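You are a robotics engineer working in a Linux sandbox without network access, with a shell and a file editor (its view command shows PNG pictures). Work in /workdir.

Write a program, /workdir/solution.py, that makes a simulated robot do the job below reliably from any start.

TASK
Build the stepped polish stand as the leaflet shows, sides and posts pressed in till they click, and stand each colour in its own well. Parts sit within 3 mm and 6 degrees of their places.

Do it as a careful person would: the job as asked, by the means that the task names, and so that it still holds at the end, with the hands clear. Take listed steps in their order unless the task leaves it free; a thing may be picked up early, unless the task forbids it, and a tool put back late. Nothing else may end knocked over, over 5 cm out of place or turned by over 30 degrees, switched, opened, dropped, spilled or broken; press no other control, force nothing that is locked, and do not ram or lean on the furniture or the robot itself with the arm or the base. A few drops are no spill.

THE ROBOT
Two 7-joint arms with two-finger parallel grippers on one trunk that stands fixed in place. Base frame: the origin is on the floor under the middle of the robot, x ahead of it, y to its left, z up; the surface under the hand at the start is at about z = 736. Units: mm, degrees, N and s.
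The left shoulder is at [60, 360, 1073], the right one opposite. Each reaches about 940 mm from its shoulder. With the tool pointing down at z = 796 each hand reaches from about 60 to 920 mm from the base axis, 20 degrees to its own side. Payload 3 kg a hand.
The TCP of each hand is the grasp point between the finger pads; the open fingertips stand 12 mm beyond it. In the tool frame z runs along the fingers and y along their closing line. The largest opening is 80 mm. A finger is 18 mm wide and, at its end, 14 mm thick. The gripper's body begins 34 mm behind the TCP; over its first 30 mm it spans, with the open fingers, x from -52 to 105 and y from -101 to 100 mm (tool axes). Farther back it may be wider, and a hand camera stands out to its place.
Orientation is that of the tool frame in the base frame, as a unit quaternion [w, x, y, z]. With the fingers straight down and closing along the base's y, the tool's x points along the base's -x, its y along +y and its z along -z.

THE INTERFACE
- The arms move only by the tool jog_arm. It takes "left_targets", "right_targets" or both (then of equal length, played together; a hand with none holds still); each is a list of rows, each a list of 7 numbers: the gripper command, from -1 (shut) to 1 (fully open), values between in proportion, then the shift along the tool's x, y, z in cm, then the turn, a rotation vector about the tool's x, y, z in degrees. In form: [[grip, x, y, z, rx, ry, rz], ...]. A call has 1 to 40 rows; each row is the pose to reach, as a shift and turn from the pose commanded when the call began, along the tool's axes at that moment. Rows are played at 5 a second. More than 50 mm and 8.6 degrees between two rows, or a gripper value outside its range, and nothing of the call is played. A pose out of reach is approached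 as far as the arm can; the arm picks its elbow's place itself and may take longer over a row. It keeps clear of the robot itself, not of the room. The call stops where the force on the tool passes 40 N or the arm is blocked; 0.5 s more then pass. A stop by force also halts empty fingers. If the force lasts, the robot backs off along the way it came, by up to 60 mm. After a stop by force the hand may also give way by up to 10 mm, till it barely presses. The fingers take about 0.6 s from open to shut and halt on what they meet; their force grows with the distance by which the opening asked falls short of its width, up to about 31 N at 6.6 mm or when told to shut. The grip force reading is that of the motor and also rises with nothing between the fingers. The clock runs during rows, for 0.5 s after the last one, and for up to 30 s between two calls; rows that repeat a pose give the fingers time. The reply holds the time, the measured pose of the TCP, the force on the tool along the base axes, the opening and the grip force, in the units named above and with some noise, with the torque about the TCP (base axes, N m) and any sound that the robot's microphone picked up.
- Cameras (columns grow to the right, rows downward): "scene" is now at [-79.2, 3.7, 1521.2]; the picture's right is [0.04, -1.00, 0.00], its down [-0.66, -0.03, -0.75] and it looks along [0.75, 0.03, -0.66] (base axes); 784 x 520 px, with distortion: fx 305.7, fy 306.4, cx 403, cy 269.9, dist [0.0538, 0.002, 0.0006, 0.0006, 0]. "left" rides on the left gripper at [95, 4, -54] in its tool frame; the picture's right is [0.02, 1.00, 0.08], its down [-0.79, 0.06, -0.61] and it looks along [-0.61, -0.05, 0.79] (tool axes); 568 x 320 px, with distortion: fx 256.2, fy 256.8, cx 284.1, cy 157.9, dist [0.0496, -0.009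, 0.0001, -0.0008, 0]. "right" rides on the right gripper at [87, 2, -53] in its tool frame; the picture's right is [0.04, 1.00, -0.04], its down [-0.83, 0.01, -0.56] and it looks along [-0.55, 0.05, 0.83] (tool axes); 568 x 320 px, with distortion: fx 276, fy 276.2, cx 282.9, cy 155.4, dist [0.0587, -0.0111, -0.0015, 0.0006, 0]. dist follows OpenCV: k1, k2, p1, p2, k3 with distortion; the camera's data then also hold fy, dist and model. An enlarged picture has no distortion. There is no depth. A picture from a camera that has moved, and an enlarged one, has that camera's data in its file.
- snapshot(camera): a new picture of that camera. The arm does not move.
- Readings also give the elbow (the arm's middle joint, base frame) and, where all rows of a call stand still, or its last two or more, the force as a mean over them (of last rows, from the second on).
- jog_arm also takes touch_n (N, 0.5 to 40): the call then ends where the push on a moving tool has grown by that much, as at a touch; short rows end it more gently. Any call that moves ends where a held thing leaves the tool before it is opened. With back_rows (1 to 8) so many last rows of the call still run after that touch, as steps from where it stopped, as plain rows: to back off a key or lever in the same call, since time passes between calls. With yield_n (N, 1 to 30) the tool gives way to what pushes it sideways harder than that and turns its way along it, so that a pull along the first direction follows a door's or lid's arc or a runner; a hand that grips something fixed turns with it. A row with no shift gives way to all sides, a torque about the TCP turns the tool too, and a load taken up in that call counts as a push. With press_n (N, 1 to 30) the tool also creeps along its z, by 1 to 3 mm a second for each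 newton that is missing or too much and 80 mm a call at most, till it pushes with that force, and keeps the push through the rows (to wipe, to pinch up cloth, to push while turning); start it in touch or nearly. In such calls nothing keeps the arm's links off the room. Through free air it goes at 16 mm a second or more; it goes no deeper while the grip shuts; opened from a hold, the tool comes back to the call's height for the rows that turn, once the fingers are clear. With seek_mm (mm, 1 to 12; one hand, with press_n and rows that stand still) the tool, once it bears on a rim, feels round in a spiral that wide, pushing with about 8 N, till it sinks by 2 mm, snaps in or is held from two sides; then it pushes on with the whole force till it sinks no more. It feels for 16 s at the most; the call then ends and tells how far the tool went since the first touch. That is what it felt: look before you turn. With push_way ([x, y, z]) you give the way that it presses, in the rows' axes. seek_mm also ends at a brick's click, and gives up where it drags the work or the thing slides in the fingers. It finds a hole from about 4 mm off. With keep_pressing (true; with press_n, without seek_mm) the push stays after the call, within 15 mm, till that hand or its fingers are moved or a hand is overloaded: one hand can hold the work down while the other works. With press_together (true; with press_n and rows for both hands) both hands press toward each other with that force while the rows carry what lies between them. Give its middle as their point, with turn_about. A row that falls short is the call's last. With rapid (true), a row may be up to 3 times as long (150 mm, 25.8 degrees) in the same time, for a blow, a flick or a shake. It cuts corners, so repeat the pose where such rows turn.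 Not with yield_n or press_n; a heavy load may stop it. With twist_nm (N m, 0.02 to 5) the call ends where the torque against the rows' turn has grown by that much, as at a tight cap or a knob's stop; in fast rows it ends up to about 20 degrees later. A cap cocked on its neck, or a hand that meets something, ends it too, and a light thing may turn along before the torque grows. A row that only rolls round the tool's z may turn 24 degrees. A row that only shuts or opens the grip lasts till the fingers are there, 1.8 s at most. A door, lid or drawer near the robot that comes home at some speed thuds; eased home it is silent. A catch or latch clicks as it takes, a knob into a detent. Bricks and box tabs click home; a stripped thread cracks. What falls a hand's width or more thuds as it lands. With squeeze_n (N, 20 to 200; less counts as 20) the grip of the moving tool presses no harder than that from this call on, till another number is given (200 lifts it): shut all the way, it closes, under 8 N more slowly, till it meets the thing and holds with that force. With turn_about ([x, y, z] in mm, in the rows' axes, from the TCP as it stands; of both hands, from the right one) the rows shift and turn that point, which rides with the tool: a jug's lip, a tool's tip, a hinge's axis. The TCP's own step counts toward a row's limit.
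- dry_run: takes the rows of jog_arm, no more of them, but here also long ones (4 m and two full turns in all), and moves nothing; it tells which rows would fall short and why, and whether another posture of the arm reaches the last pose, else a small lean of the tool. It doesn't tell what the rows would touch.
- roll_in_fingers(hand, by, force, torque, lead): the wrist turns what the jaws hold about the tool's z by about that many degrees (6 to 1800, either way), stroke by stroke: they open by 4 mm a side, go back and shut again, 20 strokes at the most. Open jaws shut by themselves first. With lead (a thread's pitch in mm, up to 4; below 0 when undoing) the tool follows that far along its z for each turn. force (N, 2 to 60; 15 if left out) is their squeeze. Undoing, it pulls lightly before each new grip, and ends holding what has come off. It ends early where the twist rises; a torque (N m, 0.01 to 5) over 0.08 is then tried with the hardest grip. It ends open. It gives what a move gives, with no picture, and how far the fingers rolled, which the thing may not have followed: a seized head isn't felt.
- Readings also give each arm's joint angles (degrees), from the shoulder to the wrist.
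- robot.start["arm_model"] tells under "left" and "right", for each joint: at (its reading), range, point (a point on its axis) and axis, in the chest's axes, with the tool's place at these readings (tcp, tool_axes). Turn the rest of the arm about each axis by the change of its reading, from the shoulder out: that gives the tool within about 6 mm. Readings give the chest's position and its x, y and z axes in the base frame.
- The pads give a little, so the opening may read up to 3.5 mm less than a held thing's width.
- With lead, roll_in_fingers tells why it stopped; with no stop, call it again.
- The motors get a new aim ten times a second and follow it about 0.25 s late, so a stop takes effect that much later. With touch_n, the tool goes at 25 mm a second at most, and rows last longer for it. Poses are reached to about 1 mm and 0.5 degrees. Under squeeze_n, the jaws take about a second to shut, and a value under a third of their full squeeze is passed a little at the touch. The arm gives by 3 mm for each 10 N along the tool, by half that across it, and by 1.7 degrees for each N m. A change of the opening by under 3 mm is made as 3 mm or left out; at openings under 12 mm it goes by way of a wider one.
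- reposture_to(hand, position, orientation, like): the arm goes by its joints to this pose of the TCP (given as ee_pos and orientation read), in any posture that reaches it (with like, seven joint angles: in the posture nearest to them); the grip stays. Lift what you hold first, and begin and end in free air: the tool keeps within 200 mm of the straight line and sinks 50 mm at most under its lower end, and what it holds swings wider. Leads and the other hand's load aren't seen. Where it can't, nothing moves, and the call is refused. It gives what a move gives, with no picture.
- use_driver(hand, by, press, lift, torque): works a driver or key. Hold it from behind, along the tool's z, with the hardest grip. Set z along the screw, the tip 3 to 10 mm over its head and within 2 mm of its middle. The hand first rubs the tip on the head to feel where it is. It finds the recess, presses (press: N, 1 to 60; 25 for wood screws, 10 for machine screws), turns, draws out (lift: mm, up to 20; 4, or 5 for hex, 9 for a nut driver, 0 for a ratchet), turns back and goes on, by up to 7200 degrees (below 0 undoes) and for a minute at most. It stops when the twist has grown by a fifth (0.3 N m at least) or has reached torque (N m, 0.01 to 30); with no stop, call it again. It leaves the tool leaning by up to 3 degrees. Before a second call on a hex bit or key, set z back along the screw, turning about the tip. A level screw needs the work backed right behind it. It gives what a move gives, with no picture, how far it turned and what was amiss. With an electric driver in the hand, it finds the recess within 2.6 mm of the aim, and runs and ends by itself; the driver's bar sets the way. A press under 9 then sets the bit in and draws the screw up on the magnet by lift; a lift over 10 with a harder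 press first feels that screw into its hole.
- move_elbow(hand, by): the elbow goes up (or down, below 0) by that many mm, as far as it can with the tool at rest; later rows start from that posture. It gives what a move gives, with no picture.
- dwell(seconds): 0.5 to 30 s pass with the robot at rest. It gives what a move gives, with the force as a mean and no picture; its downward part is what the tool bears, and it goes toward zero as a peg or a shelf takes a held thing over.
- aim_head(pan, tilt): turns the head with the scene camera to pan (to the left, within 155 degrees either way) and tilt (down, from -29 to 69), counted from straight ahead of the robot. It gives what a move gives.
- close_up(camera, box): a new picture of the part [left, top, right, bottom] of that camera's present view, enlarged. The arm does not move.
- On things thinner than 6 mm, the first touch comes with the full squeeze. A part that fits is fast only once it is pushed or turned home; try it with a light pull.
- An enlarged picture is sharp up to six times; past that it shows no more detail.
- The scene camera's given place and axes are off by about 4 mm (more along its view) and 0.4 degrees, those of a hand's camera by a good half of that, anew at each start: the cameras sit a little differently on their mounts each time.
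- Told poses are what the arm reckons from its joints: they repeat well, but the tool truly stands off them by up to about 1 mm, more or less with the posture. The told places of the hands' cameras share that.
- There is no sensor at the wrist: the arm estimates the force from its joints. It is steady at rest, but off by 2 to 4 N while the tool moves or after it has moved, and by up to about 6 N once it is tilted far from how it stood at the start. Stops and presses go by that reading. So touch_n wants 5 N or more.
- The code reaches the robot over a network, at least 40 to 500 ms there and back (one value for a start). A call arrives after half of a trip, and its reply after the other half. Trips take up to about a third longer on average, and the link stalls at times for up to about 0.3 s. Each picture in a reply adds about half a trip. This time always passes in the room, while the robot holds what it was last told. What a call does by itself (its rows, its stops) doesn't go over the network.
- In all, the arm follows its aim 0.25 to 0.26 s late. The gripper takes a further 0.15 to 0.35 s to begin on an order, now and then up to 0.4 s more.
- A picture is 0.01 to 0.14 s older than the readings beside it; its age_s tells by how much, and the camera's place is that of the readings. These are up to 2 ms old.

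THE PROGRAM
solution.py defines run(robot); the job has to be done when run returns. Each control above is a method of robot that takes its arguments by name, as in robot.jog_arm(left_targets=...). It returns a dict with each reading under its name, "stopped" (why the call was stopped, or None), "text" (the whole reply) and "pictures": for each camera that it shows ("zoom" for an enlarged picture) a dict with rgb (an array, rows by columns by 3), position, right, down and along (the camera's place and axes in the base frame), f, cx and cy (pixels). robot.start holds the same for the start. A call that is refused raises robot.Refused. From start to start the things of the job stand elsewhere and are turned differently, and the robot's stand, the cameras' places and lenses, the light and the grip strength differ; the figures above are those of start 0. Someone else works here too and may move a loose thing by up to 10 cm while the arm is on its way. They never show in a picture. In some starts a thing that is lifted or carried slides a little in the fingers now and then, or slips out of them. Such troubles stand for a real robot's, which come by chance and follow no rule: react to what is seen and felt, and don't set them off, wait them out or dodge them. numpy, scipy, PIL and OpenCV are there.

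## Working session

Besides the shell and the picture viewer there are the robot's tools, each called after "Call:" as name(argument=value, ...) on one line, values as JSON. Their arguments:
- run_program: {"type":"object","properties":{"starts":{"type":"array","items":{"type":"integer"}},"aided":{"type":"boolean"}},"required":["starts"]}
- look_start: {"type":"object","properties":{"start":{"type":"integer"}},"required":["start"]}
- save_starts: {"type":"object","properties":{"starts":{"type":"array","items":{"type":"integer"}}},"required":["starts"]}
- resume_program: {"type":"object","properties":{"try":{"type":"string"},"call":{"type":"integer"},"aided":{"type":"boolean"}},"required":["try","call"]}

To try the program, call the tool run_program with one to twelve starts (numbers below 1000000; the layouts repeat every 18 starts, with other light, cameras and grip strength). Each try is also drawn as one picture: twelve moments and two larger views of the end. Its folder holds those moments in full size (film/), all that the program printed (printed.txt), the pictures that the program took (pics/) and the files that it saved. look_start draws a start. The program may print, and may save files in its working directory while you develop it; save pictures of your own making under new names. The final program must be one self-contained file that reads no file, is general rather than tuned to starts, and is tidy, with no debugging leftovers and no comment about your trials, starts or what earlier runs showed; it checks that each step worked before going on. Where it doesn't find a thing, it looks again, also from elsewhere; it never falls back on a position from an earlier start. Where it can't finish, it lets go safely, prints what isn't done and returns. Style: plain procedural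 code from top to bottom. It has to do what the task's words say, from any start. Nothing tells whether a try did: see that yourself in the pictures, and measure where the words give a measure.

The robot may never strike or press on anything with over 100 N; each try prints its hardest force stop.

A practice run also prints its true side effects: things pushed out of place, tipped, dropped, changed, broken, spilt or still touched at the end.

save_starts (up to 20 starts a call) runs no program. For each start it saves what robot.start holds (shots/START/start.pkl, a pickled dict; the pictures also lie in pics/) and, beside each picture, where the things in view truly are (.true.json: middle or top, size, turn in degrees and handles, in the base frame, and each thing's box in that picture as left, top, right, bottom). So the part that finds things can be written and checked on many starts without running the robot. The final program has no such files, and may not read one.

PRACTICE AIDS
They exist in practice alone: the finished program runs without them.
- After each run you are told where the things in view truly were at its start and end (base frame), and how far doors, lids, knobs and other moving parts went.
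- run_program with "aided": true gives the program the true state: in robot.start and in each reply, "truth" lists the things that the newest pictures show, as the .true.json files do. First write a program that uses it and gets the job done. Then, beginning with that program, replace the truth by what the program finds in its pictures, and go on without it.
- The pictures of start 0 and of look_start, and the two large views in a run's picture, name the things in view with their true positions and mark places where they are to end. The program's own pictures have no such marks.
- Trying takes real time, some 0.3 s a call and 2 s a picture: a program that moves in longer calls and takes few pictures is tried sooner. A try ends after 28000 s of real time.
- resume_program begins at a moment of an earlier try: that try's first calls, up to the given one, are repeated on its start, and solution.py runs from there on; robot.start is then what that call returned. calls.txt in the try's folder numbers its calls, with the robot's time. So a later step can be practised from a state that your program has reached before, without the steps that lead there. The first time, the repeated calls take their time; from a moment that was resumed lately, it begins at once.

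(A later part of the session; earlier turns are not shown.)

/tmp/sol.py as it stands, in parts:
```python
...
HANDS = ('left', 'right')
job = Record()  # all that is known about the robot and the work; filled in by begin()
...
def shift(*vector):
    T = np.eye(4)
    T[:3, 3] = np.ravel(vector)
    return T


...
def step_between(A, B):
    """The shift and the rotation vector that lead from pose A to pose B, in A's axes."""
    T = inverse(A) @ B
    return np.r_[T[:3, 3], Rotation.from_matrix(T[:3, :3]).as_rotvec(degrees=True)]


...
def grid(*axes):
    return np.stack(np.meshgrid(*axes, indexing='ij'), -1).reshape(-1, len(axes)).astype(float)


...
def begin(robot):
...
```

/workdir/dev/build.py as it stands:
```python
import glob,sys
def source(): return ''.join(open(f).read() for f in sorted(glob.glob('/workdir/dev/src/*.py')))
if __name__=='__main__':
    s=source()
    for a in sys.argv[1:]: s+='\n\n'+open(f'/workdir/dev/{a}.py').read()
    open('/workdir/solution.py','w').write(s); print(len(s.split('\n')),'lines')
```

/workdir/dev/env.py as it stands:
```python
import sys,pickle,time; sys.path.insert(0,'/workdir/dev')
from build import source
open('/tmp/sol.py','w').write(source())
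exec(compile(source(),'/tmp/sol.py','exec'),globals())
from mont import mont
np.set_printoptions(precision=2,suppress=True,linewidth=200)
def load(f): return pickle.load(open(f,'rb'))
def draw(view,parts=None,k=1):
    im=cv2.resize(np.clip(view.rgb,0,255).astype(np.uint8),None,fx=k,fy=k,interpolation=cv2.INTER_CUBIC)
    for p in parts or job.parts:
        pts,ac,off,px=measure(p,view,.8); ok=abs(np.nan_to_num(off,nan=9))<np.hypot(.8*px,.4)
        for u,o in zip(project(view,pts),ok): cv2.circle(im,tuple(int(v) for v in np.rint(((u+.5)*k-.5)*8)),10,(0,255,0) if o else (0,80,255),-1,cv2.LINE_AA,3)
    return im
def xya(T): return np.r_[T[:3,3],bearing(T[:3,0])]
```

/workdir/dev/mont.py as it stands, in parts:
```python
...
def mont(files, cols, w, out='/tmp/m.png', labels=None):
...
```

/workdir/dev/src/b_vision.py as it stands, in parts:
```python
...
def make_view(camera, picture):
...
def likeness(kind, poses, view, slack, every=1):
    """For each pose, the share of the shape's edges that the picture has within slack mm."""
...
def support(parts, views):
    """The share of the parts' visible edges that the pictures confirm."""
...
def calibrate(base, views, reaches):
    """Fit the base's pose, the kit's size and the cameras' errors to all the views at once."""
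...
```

```bash
cd /workdir/dev && cat src/b_vision.py
```

```text
# ---------------------------------------------------------------- pictures

DIRECTIONS = 12  # bins for the direction of an edge in a picture


def camera_pose(picture):
    T = shift(picture['position'])
    axes = np.c_[picture['right'], picture['down'], picture['along']]
    T[:3, :3] = Rotation.from_matrix(axes).as_matrix()
    return T


def tool_pose(hand):
    w, x, y, z = job.reply[hand + '_orientation']
    T = shift(job.reply[hand + '_ee_pos'])
    T[:3, :3] = Rotation.from_quat([x, y, z, w]).as_matrix()
    return T


def make_view(camera, picture):
    rgb = np.asarray(picture['rgb'], np.float32)
    hands = [(tool_pose(h), hand_boxes(h, job.reply[h + '_finger_gap'])) for h in HANDS]
    return Record(camera=camera, T=camera_pose(picture) @ job.correction[camera], rgb=rgb,
                  image=cv2.GaussianBlur(np.sqrt((rgb + 8) * 255), (0, 0), 0.9),
                  focal=(picture['f'], picture.get('fy', picture['f'])),
                  centre=(picture['cx'] - 0.5, picture['cy'] - 0.5), dist=picture.get('dist'),
                  size=np.array(rgb.shape[1::-1]), hands=hands, edge_distance=None)


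def project(view, points):
    """The pixels of points; those behind the camera land far outside the picture."""
    d = (points - view.T[:3, 3]) @ view.T[:3, :3]
    depth = np.maximum(d[..., 2], 1e-3)
    x, y = np.clip(d[..., 0] / depth, -2, 2), np.clip(d[..., 1] / depth, -2, 2)
    if view.dist is not None:
        k1, k2, p1, p2, k3 = view.dist
        r2 = np.minimum(x * x + y * y, 3)
        gain = 1 + r2 * (k1 + r2 * (k2 + r2 * k3))
        x, y = (x * gain + 2 * p1 * x * y + p2 * (r2 + 2 * x * x),
                y * gain + p1 * (r2 + 2 * y * y) + 2 * p2 * x * y)
    return np.stack([x, y], -1) * view.focal + view.centre


def in_picture(view, pixels, border=3):
    return ((pixels > border) & (pixels < view.size - 1 - border)).all(-1)


def cells(view, pixels):
    """Row and column indices for pixels."""
    index = np.clip(np.rint(pixels), 0, view.size - 1).astype(int)
    return index[..., 1], index[..., 0]


def snapshot(camera):
    return make_view(camera, job.robot.snapshot(camera=camera)['pictures'][camera])


def close_up(wide, points):
    """A new picture of that part of an unenlarged view in which the points lie."""
    pixels = np.clip(project(wide, points), 0, wide.size)
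    low, high = pixels.min(0), pixels.max(0)
    half = np.clip(((high - low) / wide.size).max(), 1 / 6, 1) * wide.size / 2
    middle = np.clip((low + high) / 2, half, wide.size - half)
    box = np.rint(np.r_[middle - half, middle + half]).astype(int).tolist()
    reply = job.robot.close_up(camera=wide.camera, box=box)
    return make_view(wide.camera, reply['pictures']['zoom'])


def balanced(view):
    """The picture without its colour cast, which is judged by its greyer pixels."""
    pixels = view.rgb[::4, ::4].reshape(-1, 3) + 1
    pixels = pixels[pixels.mean(1) > np.percentile(pixels.mean(1), 20) - 1]
    cast = np.ones(3)
    for _ in range(3):
        tinge = np.log(pixels / cast).std(1)
        grey = pixels[tinge <= np.percentile(tinge, 40)]
        cast = np.median(grey / grey.mean(1, keepdims=True), 0)
    return cv2.GaussianBlur((view.rgb / cast).astype(np.float32), (0, 0), 0.8)


def tint_mask(view, tint):
    hue, saturation, value = cv2.split(cv2.cvtColor(balanced(view), cv2.COLOR_RGB2HSV))
    middle, width = {'wood': (36, 22), 'pink': (335, 24)}[tint]
    return (abs(wrapped(hue - middle)) < width) & (saturation > 0.24) & (value > 18)


def edge_distance(view):
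    """For each direction, every pixel's distance to the nearest edge that runs that way."""
    if view.edge_distance is None:
        gx, gy = (cv2.Sobel(view.image, cv2.CV_32F, *order) for order in ((1, 0), (0, 1)))
        channel = (gx * gx + gy * gy).argmax(2)[..., None]
        gx, gy = (np.take_along_axis(g, channel, 2)[..., 0] for g in (gx, gy))
        least = max(14, 3 * np.percentile(np.hypot(gx, gy), 35))
        edges = cv2.Canny(gx.astype(np.int16), gy.astype(np.int16), least, 1.5 * least,
                          L2gradient=True) > 0
        direction = np.degrees(np.arctan2(gx, -gy))
        maps = []
        for k in range(DIRECTIONS):
            alike = abs(wrapped(2 * direction - 360 * k / DIRECTIONS)) < 400 / DIRECTIONS
            maps.append(cv2.distanceTransform(np.uint8(~(edges & alike)), cv2.DIST_L2, 3))
        view.edge_distance = np.array(maps)
    return view.edge_distance


# ---------------------------------------------------------------- matching shapes to pictures

def outline(kind, poses, view, every=1):
    """The edge samples of a shape at each pose: points, directions, and which face the camera."""
    edges, size = SHAPES[kind].edges[::every], size_of(kind)
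    R, origin = poses[:, :3, :3], poses[:, None, :3, 3]
    sight = unit((view.T[:3, 3] - origin) @ R - edges[:, :3] * size)
    points = (edges[:, :3] + edges[:, 12:] * unit(np.cross(edges[:, 3:6], sight))) * size
    facing = np.maximum((sight * edges[:, 6:9]).sum(-1), (sight * edges[:, 9:12]).sum(-1)) > 0.06
    facing = (facing | (edges[:, 12] != 0)) & (abs((sight * edges[:, 3:6]).sum(-1)) < 0.99)
    back = R.transpose(0, 2, 1)
    return points @ back + origin, edges[:, 3:6] @ back, facing


def hidden(points, view, part):
    """Which of a part's points lie behind a hand, another part or the part itself."""
    blocks = view.hands + [(p.T, boxes_of(p.kind)) for p in job.parts if p is not part]
    if part.kind == 'side':
        blocks.append((part.T, boxes_of('side') + [[0.4], [-0.4]]))
    result = np.zeros(len(points), bool)
    for T, boxes in blocks:
        eye = apply(inverse(T), view.T[:3, 3])
        rays = apply(inverse(T), points) - eye + 1e-9
        reach = (boxes[:, :, None] - eye) / rays
        enter, leave = reach.min(1).max(-1), reach.max(1).min(-1)
        short = 1 - 2 / np.linalg.norm(rays, axis=1)
        result |= ((enter < leave) & (enter > 0.12) & (enter < short)).any(0)
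    return result


def likeness(kind, poses, view, slack, every=1):
    """For each pose, the share of the shape's edges that the picture has within slack mm."""
    result = []
    for batch in np.array_split(poses, len(poses) // 1500 + 1):
        points, along, facing = outline(kind, batch, view, every)
        pixels = project(view, points)
        run = project(view, points + along) - pixels
        way = np.rint(np.arctan2(run[..., 1], run[..., 0]) * DIRECTIONS / np.pi).astype(int)
        off = edge_distance(view)[(way % DIRECTIONS, *cells(view, pixels))]
        allowed = 1.5 + slack * view.focal[0] / np.linalg.norm(points - view.T[:3, 3], axis=-1)
        match = np.where(in_picture(view, pixels), np.clip(1 - (off / allowed) ** 2, 0, 1), 0.3)
        result.append((match * facing).sum(1) / np.maximum(facing.sum(1), 1))
    return np.concatenate(result)


def measure(part, view, reach):
    """How far the picture's edges lie from the part's visible edge samples, across them.

    Gives the samples, the directions across, the offsets in mm (nan where the picture has no
    edge within reach) and the size of a pixel at each sample.
    """
    points, along, facing = (a[0] for a in outline(part.kind, part.T[None], view))
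    seen = facing & in_picture(view, project(view, points))
    seen[seen] = ~hidden(points[seen], view, part)
    points, along = points[seen], along[seen]
    across = unit(np.cross(along, points - view.T[:3, 3]))
    pixel = (points - view.T[:3, 3]) @ view.T[:3, 2] / view.focal[0]
    if not len(points):
        return points, across, pixel, pixel
    width = np.maximum(reach / pixel, 2)[:, None]
    steps = np.arange(-int(width.max()) - 2, int(width.max()) + 2.1, 0.5)
    probes = points[:, None] + (across * pixel[:, None])[:, None] * steps[:, None]
    profile = 0
    for side in (-1, 0, 1):
        at = project(view, probes + side * (along * pixel[:, None])[:, None]).astype(np.float32)
        profile += cv2.remap(view.image, at, None, cv2.INTER_CUBIC, None, cv2.BORDER_REPLICATE) / 3
    slope = np.linalg.norm(profile[:, 2:] - profile[:, :-2], axis=2)
    before, here, after, steps = slope[:, :-2], slope[:, 1:-1], slope[:, 2:], steps[2:-2]
    peaks = (here > before) & (here >= after) & (here > 3) & (abs(steps) <= width)
    merit = peaks * np.sqrt(here) * np.exp(-(steps / width) ** 2)
    best = np.arange(len(points)), merit.argmax(1)
    bend = np.minimum(before[best] - 2 * here[best] + after[best], -1e-6)
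    offset = (steps[best[1]] + 0.25 * (before[best] - after[best]) / bend) * pixel
    return points, across, np.where(peaks.any(1), offset, np.nan), pixel


def weighted_edges(part, view, reach):
    """The edges that were found, each weighted by how sharp and how credible it is."""
    points, across, offset, pixel = measure(part, view, reach)
    weight = 1 / np.hypot(1.2 * pixel, 0.3) / np.hypot(1, offset / np.hypot(0.5 * pixel, reach / 4))
    found = np.isfinite(offset)
    return points[found], (across * weight[:, None])[found], (offset * weight)[found]


def step_effect(frame, points, across):
    """How a step in that frame moves the points across their edges."""
    moments = np.radians(np.cross(points - frame[:3, 3], across))
    return np.c_[across @ frame[:3, :3], moments @ frame[:3, :3]]


def support(parts, views):
    """The share of the parts' visible edges that the pictures confirm."""
    hits = []
    for part, view in itertools.product(parts, views):
        _, _, offset, pixel = measure(part, view, 0.8)
        hits.append(abs(np.nan_to_num(offset, nan=9)) < np.hypot(0.8 * pixel, 0.4))
    hits = np.concatenate(hits)
    return hits.sum() / (len(hits) + 4)


def fit(parts, views, frame, spread, reaches=(3, 2, 1.2, 0.8, 0.8)):
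    """Move the parts as one until their edges lie on those of the pictures; gives the support.

    spread tells how far they may well be off, as a step in the given frame.
    """
    starts, step, spread = [part.T for part in parts], np.zeros(6), np.array(spread, float)
    for reach in reaches:
        A, b = [np.eye(6)], [-step]
        for part, view in itertools.product(parts, views):
            points, across, offset = weighted_edges(part, view, reach)
            A.append(step_effect(frame, points, across) * spread)
            b.append(offset)
        step += np.linalg.lstsq(np.vstack(A), np.concatenate(b), rcond=None)[0]
        for part, start in zip(parts, starts):
            part.T = frame @ from_step(step * spread) @ inverse(frame) @ start
    return support(parts, views)


def fit_on_mat(part, views, reaches=(3, 2, 1.2, 0.8, 0.8), rise=0.0):
    middle = points_of(part.kind, part.T).mean(0)
    return fit([part], views, shift(middle), (4, 4, rise, 0, 0, 6), reaches)


def calibrate(base, views, reaches):
    """Fit the base's pose, the kit's size and the cameras' errors to all the views at once."""
    cameras = list(job.correction)
    spread = np.r_[30, 30, 30, 0, 0, 10, 0.05,
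                   np.ravel([[4] * 3 + [0.4] * 3 if c == 'scene' else [2.2] * 3 + [0.25] * 3
                             for c in cameras]), [0.35] * 3 * len(views)]
    total = np.zeros(len(spread))
    for reach in reaches:
        A, b = [np.eye(len(spread))], [-total]
        for i, view in enumerate(views):
            points, across, offset = weighted_edges(base, view, reach)
            c, rows = 7 + 6 * cameras.index(view.camera), np.zeros((len(points), len(spread)))
            rows[:, :6] = step_effect(base.T, points, across)
            rows[:, 6] = ((points - base.T[:3, 3]) * across).sum(1)
            rows[:, c:c + 6] = -step_effect(view.T, points, across)
            rows[:, 25 + 3 * i:28 + 3 * i] = -across  # the arm's own error in this posture
            A.append(rows * spread)
            b.append(offset)
        step = np.linalg.lstsq(np.vstack(A), np.concatenate(b), rcond=None)[0]
        total += step
        step = step * spread
        base.T = base.T @ from_step(step[:6])
        job.scale *= 1 + step[6]
        errors = dict(zip(cameras, map(from_step, step[7:25].reshape(3, 6))))
        for camera in cameras:
            job.correction[camera] = job.correction[camera] @ errors[camera]
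        for view, own in zip(views, step[25:].reshape(-1, 3)):
            view.T = shift(own) @ view.T @ errors[view.camera]


# ---------------------------------------------------------------- finding parts on the mat

def resting_poses(kind, fallen):
    """The ways a part can rest, with its middle over the origin."""
    tips = [np.eye(4)]
    if fallen:
        tips = {'side': [turn(X, 90), turn(X, -90)], 'post': [turn(X, 90), turn(Y, 90)],
                'sign': [turn(Y, 90), turn(Y, -90)], 'bottle': [turn(Y, 90)],
                'ledge': [turn(Y, 90), turn(Y, 180)]}[kind]
    poses = []
    for tip in tips:
        points = points_of(kind, tip)
        middle = (points.min(0) + points.max(0)) / 2
        rest = shift(-middle[0], -middle[1], -points[:, 2].min()) @ tip
        if kind == 'bottle' and not fallen:
            return [rest]
        step = min(15, np.degrees(8 / np.ptp(points[:, :2], axis=0).max()))
        span = 180 if kind in ('post', 'ledge') and not fallen else 360
        poses += [turn(Z, yaw) @ rest for yaw in np.arange(0, span, step)]
    return poses


def tinted_poses(kind, view, spots, rests):
    """The poses, of all rests at all spots, at which the picture has the part's tint."""
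    tint, core = SHAPES[kind].tint, SHAPES[kind].core * size_of(kind)
    mask = tint and tint_mask(view, tint)
    poses = []
    for rest in rests:
        left, misses = spots, np.zeros(len(spots))
        for point in core:
            pixels = project(view, left + apply(rest, point))
            misses = misses + ~(mask[cells(view, pixels)] & in_picture(view, pixels))
            left, misses = left[misses <= len(core) / 4], misses[misses <= len(core) / 4]
        batch = np.tile(rest, (len(left), 1, 1))
        batch[:, :3, 3] += left
        poses.append(batch)
    return np.concatenate(poses)


def best_poses(kind, poses, view, slack, count):
    """The poses that match the picture best, no two of them much alike."""
    every = max(1, len(SHAPES[kind].edges) // 45)
    if len(poses) > 3000:
        poses = poses[np.argsort(-likeness(kind, poses, view, slack, every))[:3000]]
    poses = poses[np.argsort(-likeness(kind, poses, view, slack))]
    chosen = []
    while len(poses) and len(chosen) < count:
        chosen.append(poses[0])
        change = abs(poses - poses[0])
        poses = poses[(change[:, :3, 3].max(1) > 2 * slack) | (change[:, :3, :3].max((1, 2)) > 0.4)]
    return chosen


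def overlaps(part):
    points = points_of(part.kind, part.T)
    return any(gap_to(boxes_of(other.kind), apply(inverse(other.T), points)) < -3.5
               or gap_to(boxes_of(other.kind), apply(inverse(other.T), points.mean(0)[None])) < 2
               for other in job.parts if other is not part)


def free_spots(centre, half, spacing):
    """A grid of places on the mat round a point of it, less those that known parts cover."""
    frame = shift(*centre[:2], job.base.T[2, 3]) @ turn(Z, bearing(job.base.T[:3, 0]))
    spots = apply(frame, grid(*(np.arange(-h, h + 1, spacing) for h in half), [0]))
    for part in job.parts:
        local = apply(inverse(part.T), spots + 4 * Z)
        for low, high in boxes_of(part.kind):
            free = ((local < low) | (local > high)).any(1)
            spots, local = spots[free], local[free]
    return spots


def find(kind, view, centre, half, wanted=1, fallen=False):
    """Add up to so many parts of that kind, seen round that place, to the known ones."""
    spacing = 2 if kind in ('bottle', 'post') and not fallen else 3.5
    poses = tinted_poses(kind, view, free_spots(centre, half, spacing), resting_poses(kind, fallen))
    guesses = [new_part(kind, T) for T in best_poses(kind, poses, view, spacing, 12 + 4 * wanted)]
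    found = []
    while guesses and len(found) < wanted:
        scores = [fit_on_mat(g, [view], (0.8,) if found else (3, 2, 1.2, 0.8)) for g in guesses]
        if max(scores) < 0.6:
            break
        found.append(guesses.pop(int(np.argmax(scores))))
        job.parts.append(found[-1])
        guesses = [g for g in guesses if not overlaps(g)]
    return found


def find_base(wide):
    """The base, roughly, and a close picture of it; its height is yet to be measured."""
    spots = grid(np.arange(250, 1000, 8), np.arange(-800, 800, 8), [745])
    spots = spots[abs(np.hypot(spots[:, 0], spots[:, 1]) - 720) < 280]
    poses = tinted_poses('base', wide, spots, [turn(Z, yaw) for yaw in range(-70, 71, 4)])
    for T in best_poses('base', poses, wide, 8, 2):
        view = close_up(wide, apply(T, grid((-135, 135), (-160, 160), [10])))
        near = grid(*[np.arange(-15, 16, 3)] * 2, [0], [0], [0], np.arange(-6, 7, 2))
        near = np.array([T @ from_step(step) for step in near])
        results = []
        for job.scale in np.arange(0.89, 1.08, 0.015):
            base = new_part('base', best_poses('base', near, view, 3, 1)[0])
            results.append((fit_on_mat(base, [view]), job.scale, base))
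        score, job.scale, base = max(results, key=lambda result: result[0])
        if score > 0.55:
            return base, view
    return None, None


def find_leaflet(view):
    spots = apply(job.base.T, grid(np.arange(110, 330, 6), np.arange(-260, 261, 6), [-3]))
    yaw = bearing(job.base.T[:3, 0])
    rests = [turn(Z, yaw + off) @ turn(Y, 30) for off in range(-30, 31, 3)]
    poses = best_poses('leaflet', tinted_poses('leaflet', view, spots, rests), view, 6, 4)
    guesses = [new_part('leaflet', T) for T in poses]
    scores = [fit([g], [view], g.T, (8, 8, 4, 0.3, 2, 4), (8, 6, 4, 2, 1.2)) for g in guesses]
    return guesses[int(np.argmax(scores))] if max(scores) > 0.35 else None
```

```bash
cd /workdir/dev && cat src/c_motion.py src/d_survey.py; cat ../runs/014_start8/printed.txt | grep -v '^\s*$' | head -40
```

```text
# ---------------------------------------------------------------- the arms: reach and room

SHOULDER = {'left': np.array([60.0, 360, 1073]), 'right': np.array([60.0, -360, 1073])}
OWN_SIDE = {'left': 1, 'right': -1}
DOWN = turn(Y, 180)
AMPLE = 25  # more room than this is not looked for


class Setback(Exception):
    """A step did not go as planned; it may be tried again."""


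def wrist_of(hand, T):
    """Where the last link ends, and where the wrist is when it points at the shoulder."""
    link = T[:3, 3] - 207 * T[:3, 2]
    inward = SHOULDER[hand] - link
    return link, link + 88 * unit(inward - (inward @ T[:3, 2]) * T[:3, 2])


def spare_reach(hand, T):
    return 719 - np.linalg.norm(wrist_of(hand, T)[1] - SHOULDER[hand])


def drawn_in(hand, T, by=0.0):
    """The pose, brought nearer to the shoulder by so much, and further if out of reach."""
    inward = unit((SHOULDER[hand] - T[:3, 3]) * (1, 1, 0))
    T = shift(by * inward) @ T
    return shift(1.1 * max(0, 10 - spare_reach(hand, T)) * inward) @ T


def attitude(hand, T):
    """The tool's lean from upright, as a rotation vector, and its roll against the arm."""
    lean = unit(np.array([T[1, 2], -T[0, 2], 0])) * np.degrees(np.arccos(np.clip(-T[2, 2], -1, 1)))
    yaw = bearing(-(turn(-lean) @ T)[:3, 0])
    middle = -45 * OWN_SIDE[hand]  # of the last joint's range
    return lean, wrapped(yaw - bearing(T[:3, 3] - SHOULDER[hand]) - middle)


def from_attitude(hand, position, lean, roll):
    yaw = roll + bearing(position - SHOULDER[hand]) - 45 * OWN_SIDE[hand]
    return shift(position) @ turn(lean) @ turn(Z, yaw) @ DOWN


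def obstacles(*left_out):
    """Points on all known parts but those given."""
    parts = [p for p in job.parts if not any(p is q for q in left_out)]
    return np.vstack([np.zeros((1, 3))] + [points_of(p.kind, p.T) for p in parts])


def room_for(boxes, T, cloud):
    """The distance from boxes at that pose to the cloud's points and to the mat."""
    local = (cloud - T[:3, 3]) @ T[:3, :3]
    near = ((local > boxes[:, 0].min(0) - AMPLE) & (local < boxes[:, 1].max(0) + AMPLE)).all(1)
    lowest = T[2, 3] + (boxes * T[2, :3]).min(1).sum(1).min()
    return min(AMPLE, gap_to(boxes, local[near]), lowest - job.floor)


def clearance(hand, T, opening, cloud, load=None):
    """The room round the hand, the wrist and the load, which is a kind and its pose in the tool."""
    boxes = hand_boxes(hand, opening)
    boxes[6:] += [[-3], [3]]
    link, wrist = wrist_of(hand, T)
    sideways, forearm = np.cross(T[:3, 2], unit(wrist - link)), unit(SHOULDER[hand] - wrist)
    balls = np.array([link, link - 50 * T[:3, 2]] + [wrist + a * sideways + b * forearm
                                                     for a in (-65, 0, 65) for b in (0, 90)])
    squares = (cloud * cloud).sum(1) - 2 * balls @ cloud.T + (balls * balls).sum(1)[:, None]
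    room = min(room_for(boxes, T, cloud),
               min(np.sqrt(abs(squares.min())), balls[:, 2].min() - job.floor) - 62)
    return min(room, room_for(boxes_of(load[0]), T @ load[1], cloud)) if load else room


def between(A, B, distance, angle):
    """Poses on the straight way from A to B, at most so far apart; A itself is left out."""
    step = step_between(A, B)
    length, bend = apart(A, B)
    count = int(np.ceil(max(length / distance, bend / angle, 0.1)))
    return [A @ from_step(step * k / count) for k in range(1, count + 1)]


def swing(hand, A, B):
    """Poses from A to B that roll the way that the last joint allows."""
    (lean0, roll0), (lean1, roll1) = attitude(hand, A), attitude(hand, B)
    shares = np.linspace(0, 1, int(abs(roll1 - roll0) / 45) + 3)[1:]
    return [from_attitude(hand, A[:3, 3] + k * (B[:3, 3] - A[:3, 3]), lean0 + k * (lean1 - lean0),
                          roll0 + k * (roll1 - roll0)) for k in shares]


def route(hand, A, B, opening, cloud, load=None):
    """A clear way from A to B, up, in, across, out and down, as a list of legs; or None."""
    ends = [(T[:3, 3], clearance(hand, T, opening, cloud, load) - 1.5) for T in (A, B)]
    low = min(A[2, 3], B[2, 3])
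    options = itertools.product((0, 35, 70, 110, 150, 200, 260), (0, 70, 160), (0, 70, 160))
    options = sorted(options, key=lambda o: 2 * o[0] + o[1] + o[2])
    for wanted, (rise, back_a, back_b) in itertools.product((18, 7), options):
        a, b = (shift(0, 0, max(0, low + rise - T[2, 3])) @ T for T in (A, B))
        inner_a, inner_b = drawn_in(hand, a, back_a), drawn_in(hand, b, back_b)
        legs = [[drawn_in(hand, a)], [inner_a], swing(hand, inner_a, inner_b),
                [drawn_in(hand, b)], [B]]
        corners = [A] + [T for leg in legs for T in leg]
        poses = (T for P, Q in zip(corners, corners[1:]) for T in between(P, Q, 12, 5))
        if all(clearance(hand, T, opening, cloud, load)
               >= min(wanted, *(room + 0.06 * max(0, np.linalg.norm(T[:3, 3] - at) - 60)
                                for at, room in ends))
               and spare_reach(hand, T) > 2 for T in poses):
            return [leg for before, leg in zip([[A]] + legs, legs)
                    if len(leg) > 1 or apart(before[-1], leg[0])[0] > 0.01]
    return None


# ---------------------------------------------------------------- the arms: moving

def rows_for(hand, poses, opening):
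    steps = [step_between(job.aim[hand], T) for T in poses]
    return [[min(opening / 40 - 1, 1), *(s[:3] / 10).tolist(), *s[3:].tolist()] for s in steps]


def in_reach(hand, poses):
    try:
        reply = job.robot.dry_run(**{hand + '_targets': rows_for(hand, poses, job.opening[hand])})
    except job.robot.Refused:
        return False
    return 'fall short' not in reply['text']


def play(hand, poses, opening=None, **options):
    """Run the hand through poses that lie a row apart. Gives the text of the last reply."""
    if opening is not None:
        job.opening[hand] = float(opening)
    for first in range(0, len(poses), 40):
        batch = poses[first:first + 40]
        rows = rows_for(hand, batch, job.opening[hand])
        job.reply = job.robot.jog_arm(**{hand + '_targets': rows}, **options)
        job.aim[hand] = batch[-1]
        if job.reply['stopped'] or 'out of reach' in job.reply['text']:
            job.aim[hand] = tool_pose(hand)
            raise Setback(job.reply['stopped'] or 'the %s arm fell short' % hand)
    return job.reply['text']


def move(hand, goal, pace=12, opening=None, **options):
    """Go straight to a pose, by so many mm a row."""
    return play(hand, between(job.aim[hand], goal, pace, min(pace * 2, 8)), opening, **options)


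def set_fingers(hand, opening):
    play(hand, [job.aim[hand]], opening)
    return job.reply[hand + '_finger_gap']


def follow(hand, legs, opening=None):
    poses = [job.aim[hand]]
    for leg in legs:
        for T in leg:
            poses += between(poses[-1], T, 32, 8)
        poses.append(poses[-1])  # a pause, so that the corner is not cut
    play(hand, poses[1:], opening)
    distance, angle = apart(job.aim[hand], tool_pose(hand))
    if distance > 6 or angle > 3:
        raise Setback('the %s hand did not arrive' % hand)


def travel(hand, goal, opening=None):
    """Take the hand, with what it holds, to a pose in free air."""
    held = job.held if job.held and job.held.hand == hand else None
    width = job.reply[hand + '_finger_gap'] if opening is None else opening
    legs = route(hand, job.aim[hand], goal, width, obstacles(held and held.part),
                 held and (held.part.kind, held.hold))
    if legs is None:
        raise Setback('there is no clear way for the %s hand' % hand)
    follow(hand, legs, opening)


def park(hand):
    """Take the hand out of the other one's way and out of the head camera's view."""
    side = OWN_SIDE[hand]
    goal = turn(Z, side * max(side * job.pan, 0)) @ shift(330, 560 * side, 1080) @ DOWN
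    if apart(job.aim[hand], goal)[0] > 5:
        travel(hand, goal)


def viewpoint(hand, point, roll, height):
    """A pose, that high over a point, from which the hand's camera looks at it."""
    outward = unit((point - SHOULDER[hand]) * (1, 1, 0))
    T = from_attitude(hand, point + height * Z, 18 * np.cross(outward, Z), roll)
    camera = T @ job.mount[hand]
    aimed_at = camera[:3, 3] + camera[:3, 2] * (point[2] - camera[2, 3]) / camera[2, 2]
    return drawn_in(hand, drawn_in(hand, shift(point - aimed_at) @ T), 15)


# ---------------------------------------------------------------- getting to know the work

KIT = {'bottle': 12, 'side': 2, 'post': 2, 'ledge': 3, 'sign': 1}


def begin(robot):
    vars(job).clear()
    job.robot, job.reply, job.pan = robot, robot.start, robot.start['head pan, tilt'][0]
    job.correction = {camera: np.eye(4) for camera in ('scene',) + HANDS}
    job.aim = {hand: tool_pose(hand) for hand in HANDS}
    job.opening = {hand: 80.0 for hand in HANDS}
    job.mount = {hand: inverse(tool_pose(hand)) @ camera_pose(robot.start['pictures'][hand])
                 for hand in HANDS}
    job.parts, job.held, job.base, job.scale = [], None, None, 1.0
    job.floor = 940  # nothing on the table is taller; it becomes the mat once the parts are known


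def get_bearings():
    """Find the base and the leaflet, and calibrate the three cameras on the base."""
    for hand in HANDS:
        park(hand)
    job.wide = snapshot('scene')
    job.base, close = find_base(job.wide)
    job.parts = [job.base]
    page = close_up(job.wide, apply(job.base.T, np.array([(130, -370, 0), (130, 370, 0), (420, 0, 280)])))
    job.leaflet = find_leaflet(page)
    job.parts.append(job.leaflet)
    views = [close]
    for hand in HANDS:
        for roll in (-75, 15, 115):
            travel(hand, viewpoint(hand, job.base.T[:3, 3], -roll * OWN_SIDE[hand], 240))
            views.append(snapshot(hand))
        park(hand)
    return views, page


def run(robot):
    begin(robot)
    views, page = get_bearings()
    for y in (-270, 270):
        close_up(job.wide, apply(job.base.T, grid((-190, 150), (y - 170, y + 170), (0, 150))))
Traceback (most recent call last):
  File "solution.py", line 881, in run
    try: _run(_Spy(robot))
         ~~~~^^^^^^^^^^^^^
  File "solution.py", line 857, in run
    views, page = get_bearings()
                  ~~~~~~~~~~~~^^
  File "solution.py", line 849, in get_bearings
    travel(hand, viewpoint(hand, job.base.T[:3, 3], -roll * OWN_SIDE[hand], 240))
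    ~~~~~~^^^^^^^^^^^^^^^^^^^^^^^^^^^^^^^^^^^^^^^^^^^^^^^^^^^^^^^^^^^^^^^^^^^^^^^
  File "solution.py", line 799, in travel
    follow(hand, legs, opening)
    ~~~~~~^^^^^^^^^^^^^^^^^^^^^
  File "solution.py", line 785, in follow
    play(hand, poses[1:], opening)
    ~~~~^^^^^^^^^^^^^^^^^^^^^^^^^^
  File "solution.py", line 765, in play
    raise Setback(job.reply['stopped'] or 'the %s arm fell short' % hand)
<run_path>.Setback: the left arm fell short
cpu 4
```

```bash
cd /workdir && ls runs/014_start8 runs/014_start8/pics runs/014_start13/pics; cat runs/014_start8/calls.txt; python3 -c "
import pickle
L,S=pickle.load(open('runs/014_start8/log.pkl','rb'))
print(L[-1][2]['text'])
import numpy as np
np.set_printoptions(precision=1,suppress=True,linewidth=200)
print(np.array(L[-1][1]['left_targets']))
print(L[-4][2].keys())
"
```

```text
runs/014_start13/pics:
000_left.json
000_left.png
000_right.json
000_right.png
000_scene.json
000_scene.png
004_scene.json
004_scene.png
005_zoom.json
005_zoom.png
006_zoom.json
006_zoom.png
009_left.json
009_left.png
011_left.json
011_left.png
014_left.json
014_left.png
018_right.json
018_right.png
021_right.json
021_right.png
024_right.json
024_right.png
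027_zoom.json
027_zoom.png
028_zoom.json
028_zoom.png

runs/014_start8:
calls.txt
film
film.png
log.pkl
pics
printed.txt
solution.py

runs/014_start8/pics:
000_left.json
000_left.png
000_right.json
000_right.png
000_scene.json
000_scene.png
004_scene.json
004_scene.png
005_zoom.json
005_zoom.png
006_zoom.json
006_zoom.png
1 3.8 s jog_arm
2 8.9 s jog_arm
3 9.0 s snapshot
4 9.8 s close_up
5 11.3 s close_up
6 16.3 s jog_arm
time_s: 16.3
left_ee_pos: [217.5, 485.9, 1038.5]
left_orientation: [0.068, -0.192, 0.979, -0.011]
left_force: [-0.3, 1.7, 1.5]
left_moment: [-0.08, 0.03, -0.08]
left_finger_gap: 80.1
left_finger_force: 0.0
left_joint angles: [-92.7, -98.8, 37.7, 173.8, 46.6, 103.2, -64.8]
left_elbow: [126.1, 40.0, 1088.9]
left hand out of reach, approached as far as the arm can: row 10 (row 10: joint 2, 4 at its end (1 is at the shoulder); short by 26.0 mm and 2.0 degrees)
right_ee_pos: [330.3, -560.0, 1079.6]
right_orientation: [0.001, 0.001, 1.0, 0.0]
right_force: [-0.3, 1.4, -2.0]
right_moment: [-0.17, 0.02, -0.12]
right_finger_gap: 80.1
right_finger_force: 0.0
right_joint angles: [-6.7, -43.8, -26.6, 152.9, -19.3, 68.8, -19.3]
right_elbow: [-109.1, -377.0, 1352.0]
left joints allow a turn about the tool's z of: [10.0, 0.0]
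chest position: [0.3, 0.0, 1072.9]
chest axes: [[1.0, -0.0001, -0.0001], [0.0001, 1.0, 0.0], [0.0001, 0.0, 1.0]]
head pan, tilt: [25.7, 43.1]
[[  1.   -0.8  -2.4   0.5   0.4  -0.8  -0.6]
 [  1.   -1.7  -4.8   0.9   0.8  -1.6  -1.2]
 [  1.   -2.5  -7.2   1.4   1.2  -2.4  -1.8]
 [  1.   -3.4  -9.6   1.9   1.5  -3.3  -2.4]
 [  1.   -4.2 -12.    2.4   1.9  -4.1  -3. ]
 [  1.   -5.1 -14.5   2.9   2.2  -4.9  -1.4]
 [  1.   -5.9 -16.9   3.3   2.5  -5.8   0.3]
 [  1.   -6.7 -19.3   3.8   2.7  -6.7   1.9]
 [  1.   -7.6 -21.7   4.3   3.   -7.5   3.5]
 [  1.   -8.4 -24.1   4.7   3.3  -8.4   5.1]
 [  1.   -9.3 -26.5   5.2   3.6  -9.2   5.2]
 [  1.  -10.1 -28.9   5.7   3.9 -10.1   5.3]
 [  1.  -10.9 -31.3   6.2   4.2 -10.9   5.4]
 [  1.  -11.8 -33.7   6.6   4.5 -11.8   5.5]
 [  1.  -12.6 -36.1   7.1   4.8 -12.6   5.6]
 [  1.  -13.5 -38.5   7.6   5.5 -13.3   3.3]
 [  1.  -14.3 -40.9   8.1   6.2 -14.    0.9]
 [  1.  -15.2 -43.4   8.5   6.8 -14.7  -1.5]
 [  1.  -16.  -45.8   9.    7.5 -15.4  -3.8]
 [  1.  -16.8 -48.2   9.5   8.1 -16.1  -6.2]
 [  1.  -16.8 -48.2   9.5   8.1 -16.1  -6.2]]
dict_keys(['stopped', 'text', 'taken', 'pictures'])
```

View /workdir/start0/pics/000_scene.png

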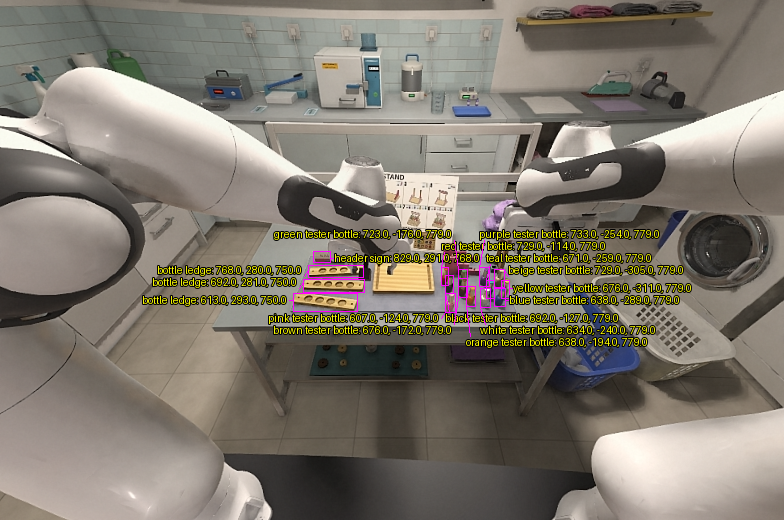

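```bash
cd /workdir && cat dev/mont.py; P=runs/014_start13/pics; python3 dev/mont.py 3 568 $P/009_left.png $P/011_left.png $P/014_left.png $P/018_right.png $P/021_right.png $P/024_right.png $P/004_scene.png $P/005_zoom.png runs/014_start8/pics/004_scene.png
```

```text
import sys
from PIL import Image, ImageDraw
def mont(files, cols, w, out='/tmp/m.png', labels=None):
    ims=[Image.open(f).convert('RGB') if isinstance(f,str) else Image.fromarray(f) for f in files]
    h=max(int(im.height*w/im.width) for im in ims)
    rows=(len(ims)+cols-1)//cols
    M=Image.new('RGB',(cols*w,rows*h))
    for i,im in enumerate(ims):
        im=im.resize((w,int(im.height*w/im.width)),Image.LANCZOS)
        lab=labels[i] if labels else (files[i].replace('runs/','').replace('/pics','')[-36:] if isinstance(files[i],str) else str(i))
        d=ImageDraw.Draw(im); d.rectangle([0,0,6*len(lab)+4,12],fill=(0,0,0)); d.text((2,0),lab,fill=(255,255,0))
        M.paste(im,((i%cols)*w,(i//cols)*h))
    M.save(out)
if __name__=='__main__':
    mont(sys.argv[3:],int(sys.argv[1]),int(sys.argv[2]))
```

View /tmp/m.png

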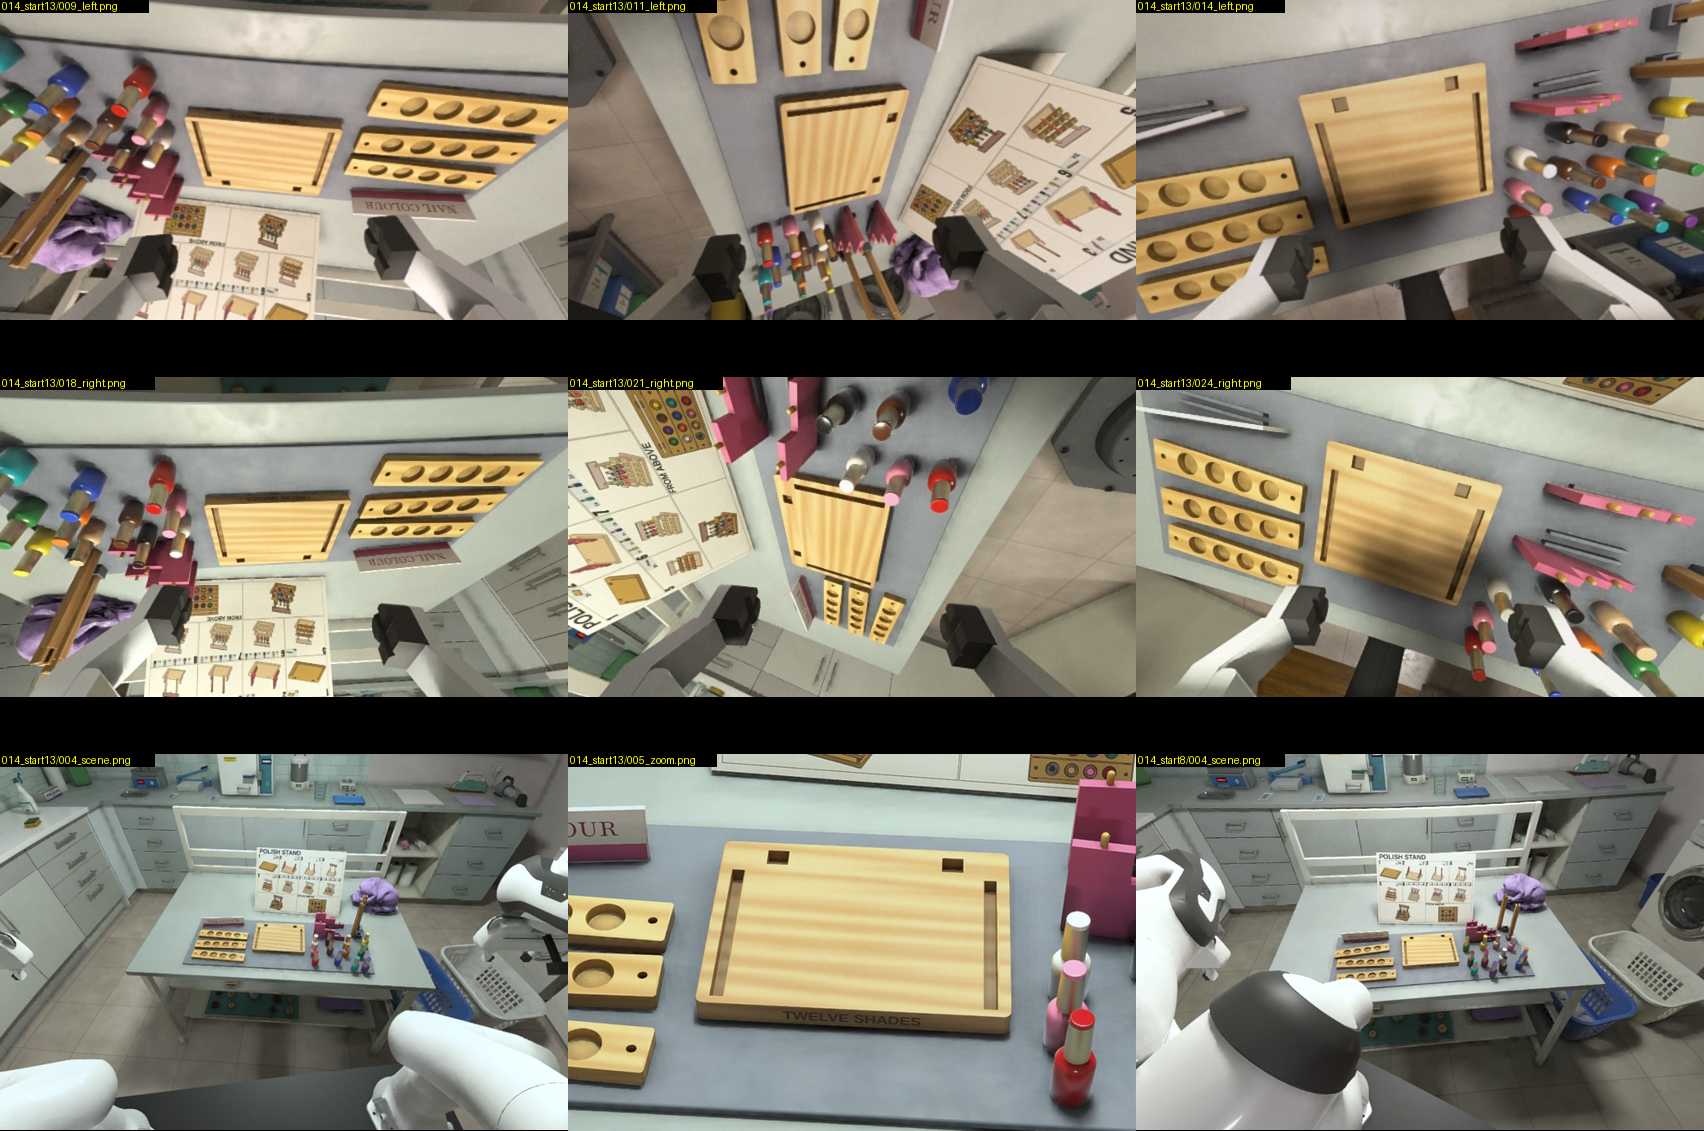

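```bash
cd /workdir/dev && cat >> env.py <<'E'
import glob
from PIL import Image
class Log:
    "a logged run: Log(dir).view(i) gives the view of the i-th picture call"
    def __init__(s,d):
        d='/workdir/runs/'+d; s.L,s.S=load(d+'/log.pkl'); s.files=[f for f in sorted(glob.glob(d+'/pics/*.png')) if '/000_' not in f]
        s.pics=[i for i,l in enumerate(s.L) if i and l[2].get('pictures')]; s.d=d
        s.files.sort(key=lambda f:int(f.split('/')[-1].split('_')[0]))
        s.start=s.L[0][2]; s.Refused=Exception
    def reply(s,n): return next(l[2] for l in s.L[n::-1] if 'left_ee_pos' in l[2])
    def restore(s,i):
        import io
        n=s.pics[i]; vars(job).update(pickle.loads(s.S[n])); job.reply=s.reply(n)
    def view(s,i):
        n=s.pics[i]; job.reply=s.reply(n); name,kw,r=s.L[n]
        p=dict(next(iter(r['pictures'].values()))); p['rgb']=np.array(Image.open(s.files[i]).convert('RGB'))
        return make_view(kw['camera'],p)
E
cat > t4.py <<'E'
from env import *
ims=[]
for st in (13,14,15,16,17):
    G=Log(f'014_start{st}'); begin(G); G.restore(3)
    print(st,'start',xya(job.base.T),job.scale)
    close=G.view(1); hv=[G.view(i) for i in range(3,9)]
    base=job.base
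    t=time.time()
    # slide along the scene camera's line of sight, growing with distance
    eye=close.T[:3,3]; s0=job.scale; T0=base.T
    res=[]
    for k in np.arange(.96,1.041,.008):
        job.scale=s0*k
        near=np.array([shift((T0[:3,3]-eye)*(k-1)+d)@T0 for d in grid(*[np.arange(-16,17,4)]*3)])
        sc=sum(likeness('base',near,v,4,3) for v in hv[:3])
        res.append((sc.max(),k,near[sc.argmax()]))
    _,k,base.T=max(res,key=lambda r:r[0]); job.scale=s0*k
    print([round(r[0],2) for r in res], xya(base.T), job.scale, time.time()-t)
    calibrate(base,hv,(5,4,3,2,1.2,.8,.8))
    print(xya(base.T),job.scale,[round(support([base],[v]),2) for v in hv],time.time()-t)
    for c in HANDS: print(c,step_between(np.eye(4),job.correction[c]))
    if st==13: ims+=[draw(v,[base],2) for v in hv]
mont(ims,2,900)
E
python3 t4.py
```

```text
13 start [ 738.57 -118.1   745.    -10.7 ] 0.9800000000000001
[np.float64(1.85), np.float64(2.14), np.float64(2.67), np.float64(2.66), np.float64(2.65), np.float64(2.7), np.float64(2.56), np.float64(2.31), np.float64(2.03), np.float64(1.9), np.float64(1.83)] [ 730.57 -114.1   745.    -10.7 ] 0.9800000000000001 0.9441261291503906
[ 729.84 -114.36  748.58  -10.21] 0.9615698954603102 [np.float64(0.93), np.float64(0.9), np.float64(0.99), np.float64(0.9), np.float64(0.97), np.float64(0.99)] 1.0874574184417725
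left [ 0.71  2.14  0.82  0.07  0.05 -0.02]
right [-0.78  0.49 -3.13  0.08 -0.21 -0.01]
14 start [725.71 195.17 745.    14.19] 0.9650000000000001
[np.float64(1.77), np.float64(2.11), np.float64(2.58), np.float64(2.62), np.float64(2.63), np.float64(2.51), np.float64(2.16), np.float64(1.89), np.float64(1.74), np.float64(1.71), np.float64(1.67)] [711.25 181.72 743.19  14.19] 0.95728 0.8401076793670654
[710.03 182.03 743.59  14.01] 0.9507769937449042 [np.float64(0.99), np.float64(0.99), np.float64(0.99), np.float64(0.98), np.float64(0.88), np.float64(0.99)] 0.9756572246551514
left [ 1.67  0.62 -1.8   0.18  0.02  0.07]
right [-0.21 -0.3   0.96  0.12  0.08 -0.18]
15 start [758.72  64.2  745.     4.86] 0.9800000000000001
[np.float64(1.53), np.float64(1.86), np.float64(2.29), np.float64(2.79), np.float64(2.7), np.float64(2.67), np.float64(2.63), np.float64(2.26), np.float64(2.05), np.float64(1.93), np.float64(1.79)] [749.29  71.2  741.36   4.86] 0.9643200000000001 0.8318336009979248
[749.72  70.15 736.69   4.47] 0.981626737127852 [np.float64(0.92), np.float64(0.94), np.float64(0.99), np.float64(0.92), np.float64(0.9), np.float64(0.99)] 0.9723770618438721
left [-0.84 -1.07 -3.12  0.03 -0.02 -0.24]
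right [-1.22 -0.19  3.26  0.24 -0.05  0.2 ]
16 start [761.33  -2.23 745.    -2.2 ] 0.9950000000000001
[np.float64(1.65), np.float64(1.9), np.float64(2.23), np.float64(2.27), np.float64(2.29), np.float64(2.26), np.float64(2.25), np.float64(2.07), np.float64(1.86), np.float64(1.79), np.float64(1.69)] [754.64   5.85 747.3   -2.2 ] 0.9870400000000001 0.8121943473815918
[756.02   3.56 741.49  -2.29] 1.0030211880504054 [np.float64(0.33), np.float64(0.8), np.float64(0.96), np.float64(0.89), np.float64(0.95), np.float64(0.47)] 0.9488189220428467
left [ 1.77 -0.98 -0.37  0.18  0.05 -0.17]
right [ 0.51 -1.05  0.7   0.12 -0.08 -0.01]
17 start [730.41 132.61 745.    10.1 ] 0.9950000000000001
[np.float64(1.73), np.float64(2.17), np.float64(2.66), np.float64(2.57), np.float64(2.64), np.float64(2.65), np.float64(2.37), np.float64(2.07), np.float64(1.81), np.float64(1.74), np.float64(1.61)] [718.92 137.69 747.55  10.1 ] 0.9711200000000001 0.8205664157867432
[717.33 136.94 746.67   9.57] 0.9866627823522219 [np.float64(0.9), np.float64(0.88), np.float64(0.94), np.float64(0.92), np.float64(0.91), np.float64(0.99)] 0.9588897228240967
left [-0.19  1.3  -3.03  0.03 -0.18  0.1 ]
right [-0.18 -0.42  2.09 -0.05 -0.06 -0.04]
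```

```bash
cd /workdir/dev && sed -i 's/if st==13/if st==16/' t4.py && python3 t4.py >/dev/null; ls ../shots ../shots/13 ../shots/13/pics; python3 -c "
import json; t=json.load(open('/workdir/shots/13/pics/000_scene.true.json')); print(t[:3] if isinstance(t,list) else t)" | cut -c1-900
```

```text
../shots:
0
1
10
1000
11
12
13
14
15
16
17
18
2
24
3
36
4
42
5
6
7
8
9
999996

../shots/13:
pics
start.pkl

../shots/13/pics:
000_left.json
000_left.png
000_left.true.json
000_right.json
000_right.png
000_right.true.json
000_scene.json
000_scene.png
000_scene.true.json
{'time_s': 0.0, 'things': [{'name': 'header sign', 'centre': [850.0, 135.0, 774.0], 'size': [193.0, 5.0, 52.0], 'yaw': 86.0, 'tilt': 0, 'foot_top_z': [748.0, 800.0], 'box': [277, 224, 338, 239]}, {'name': 'bottle ledge', 'centre': [649.0, 149.0, 755.0], 'size': [218.0, 42.0, 14.0], 'yaw': 77.0, 'tilt': 0, 'foot_top_z': [748.0, 762.0], 'box': [263, 270, 339, 289]}, {'name': 'black tester bottle', 'centre': [673.0, -321.0, 785.0], 'size': [28.0, 28.0, 73.0], 'yaw': 125.0, 'tilt': 0, 'foot_top_z': [748.0, 822.0], 'box': [448, 245, 459, 266]}, {'name': 'beige tester bottle', 'centre': [644.0, -392.0, 785.0], 'size': [28.0, 28.0, 73.0], 'yaw': 28.0, 'tilt': 0, 'foot_top_z': [748.0, 822.0], 'box': [472, 249, 484, 270]}, {'name': 'pink tester bottle', 'centre': [613.0, -244.0, 785.0], 'size': [28.0, 28.0, 73.0], 'yaw': 109.0, 'tilt': 0, 'foot_top_z': [748.0, 822.0], 'box': [428, 261, 439, 282]}
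```

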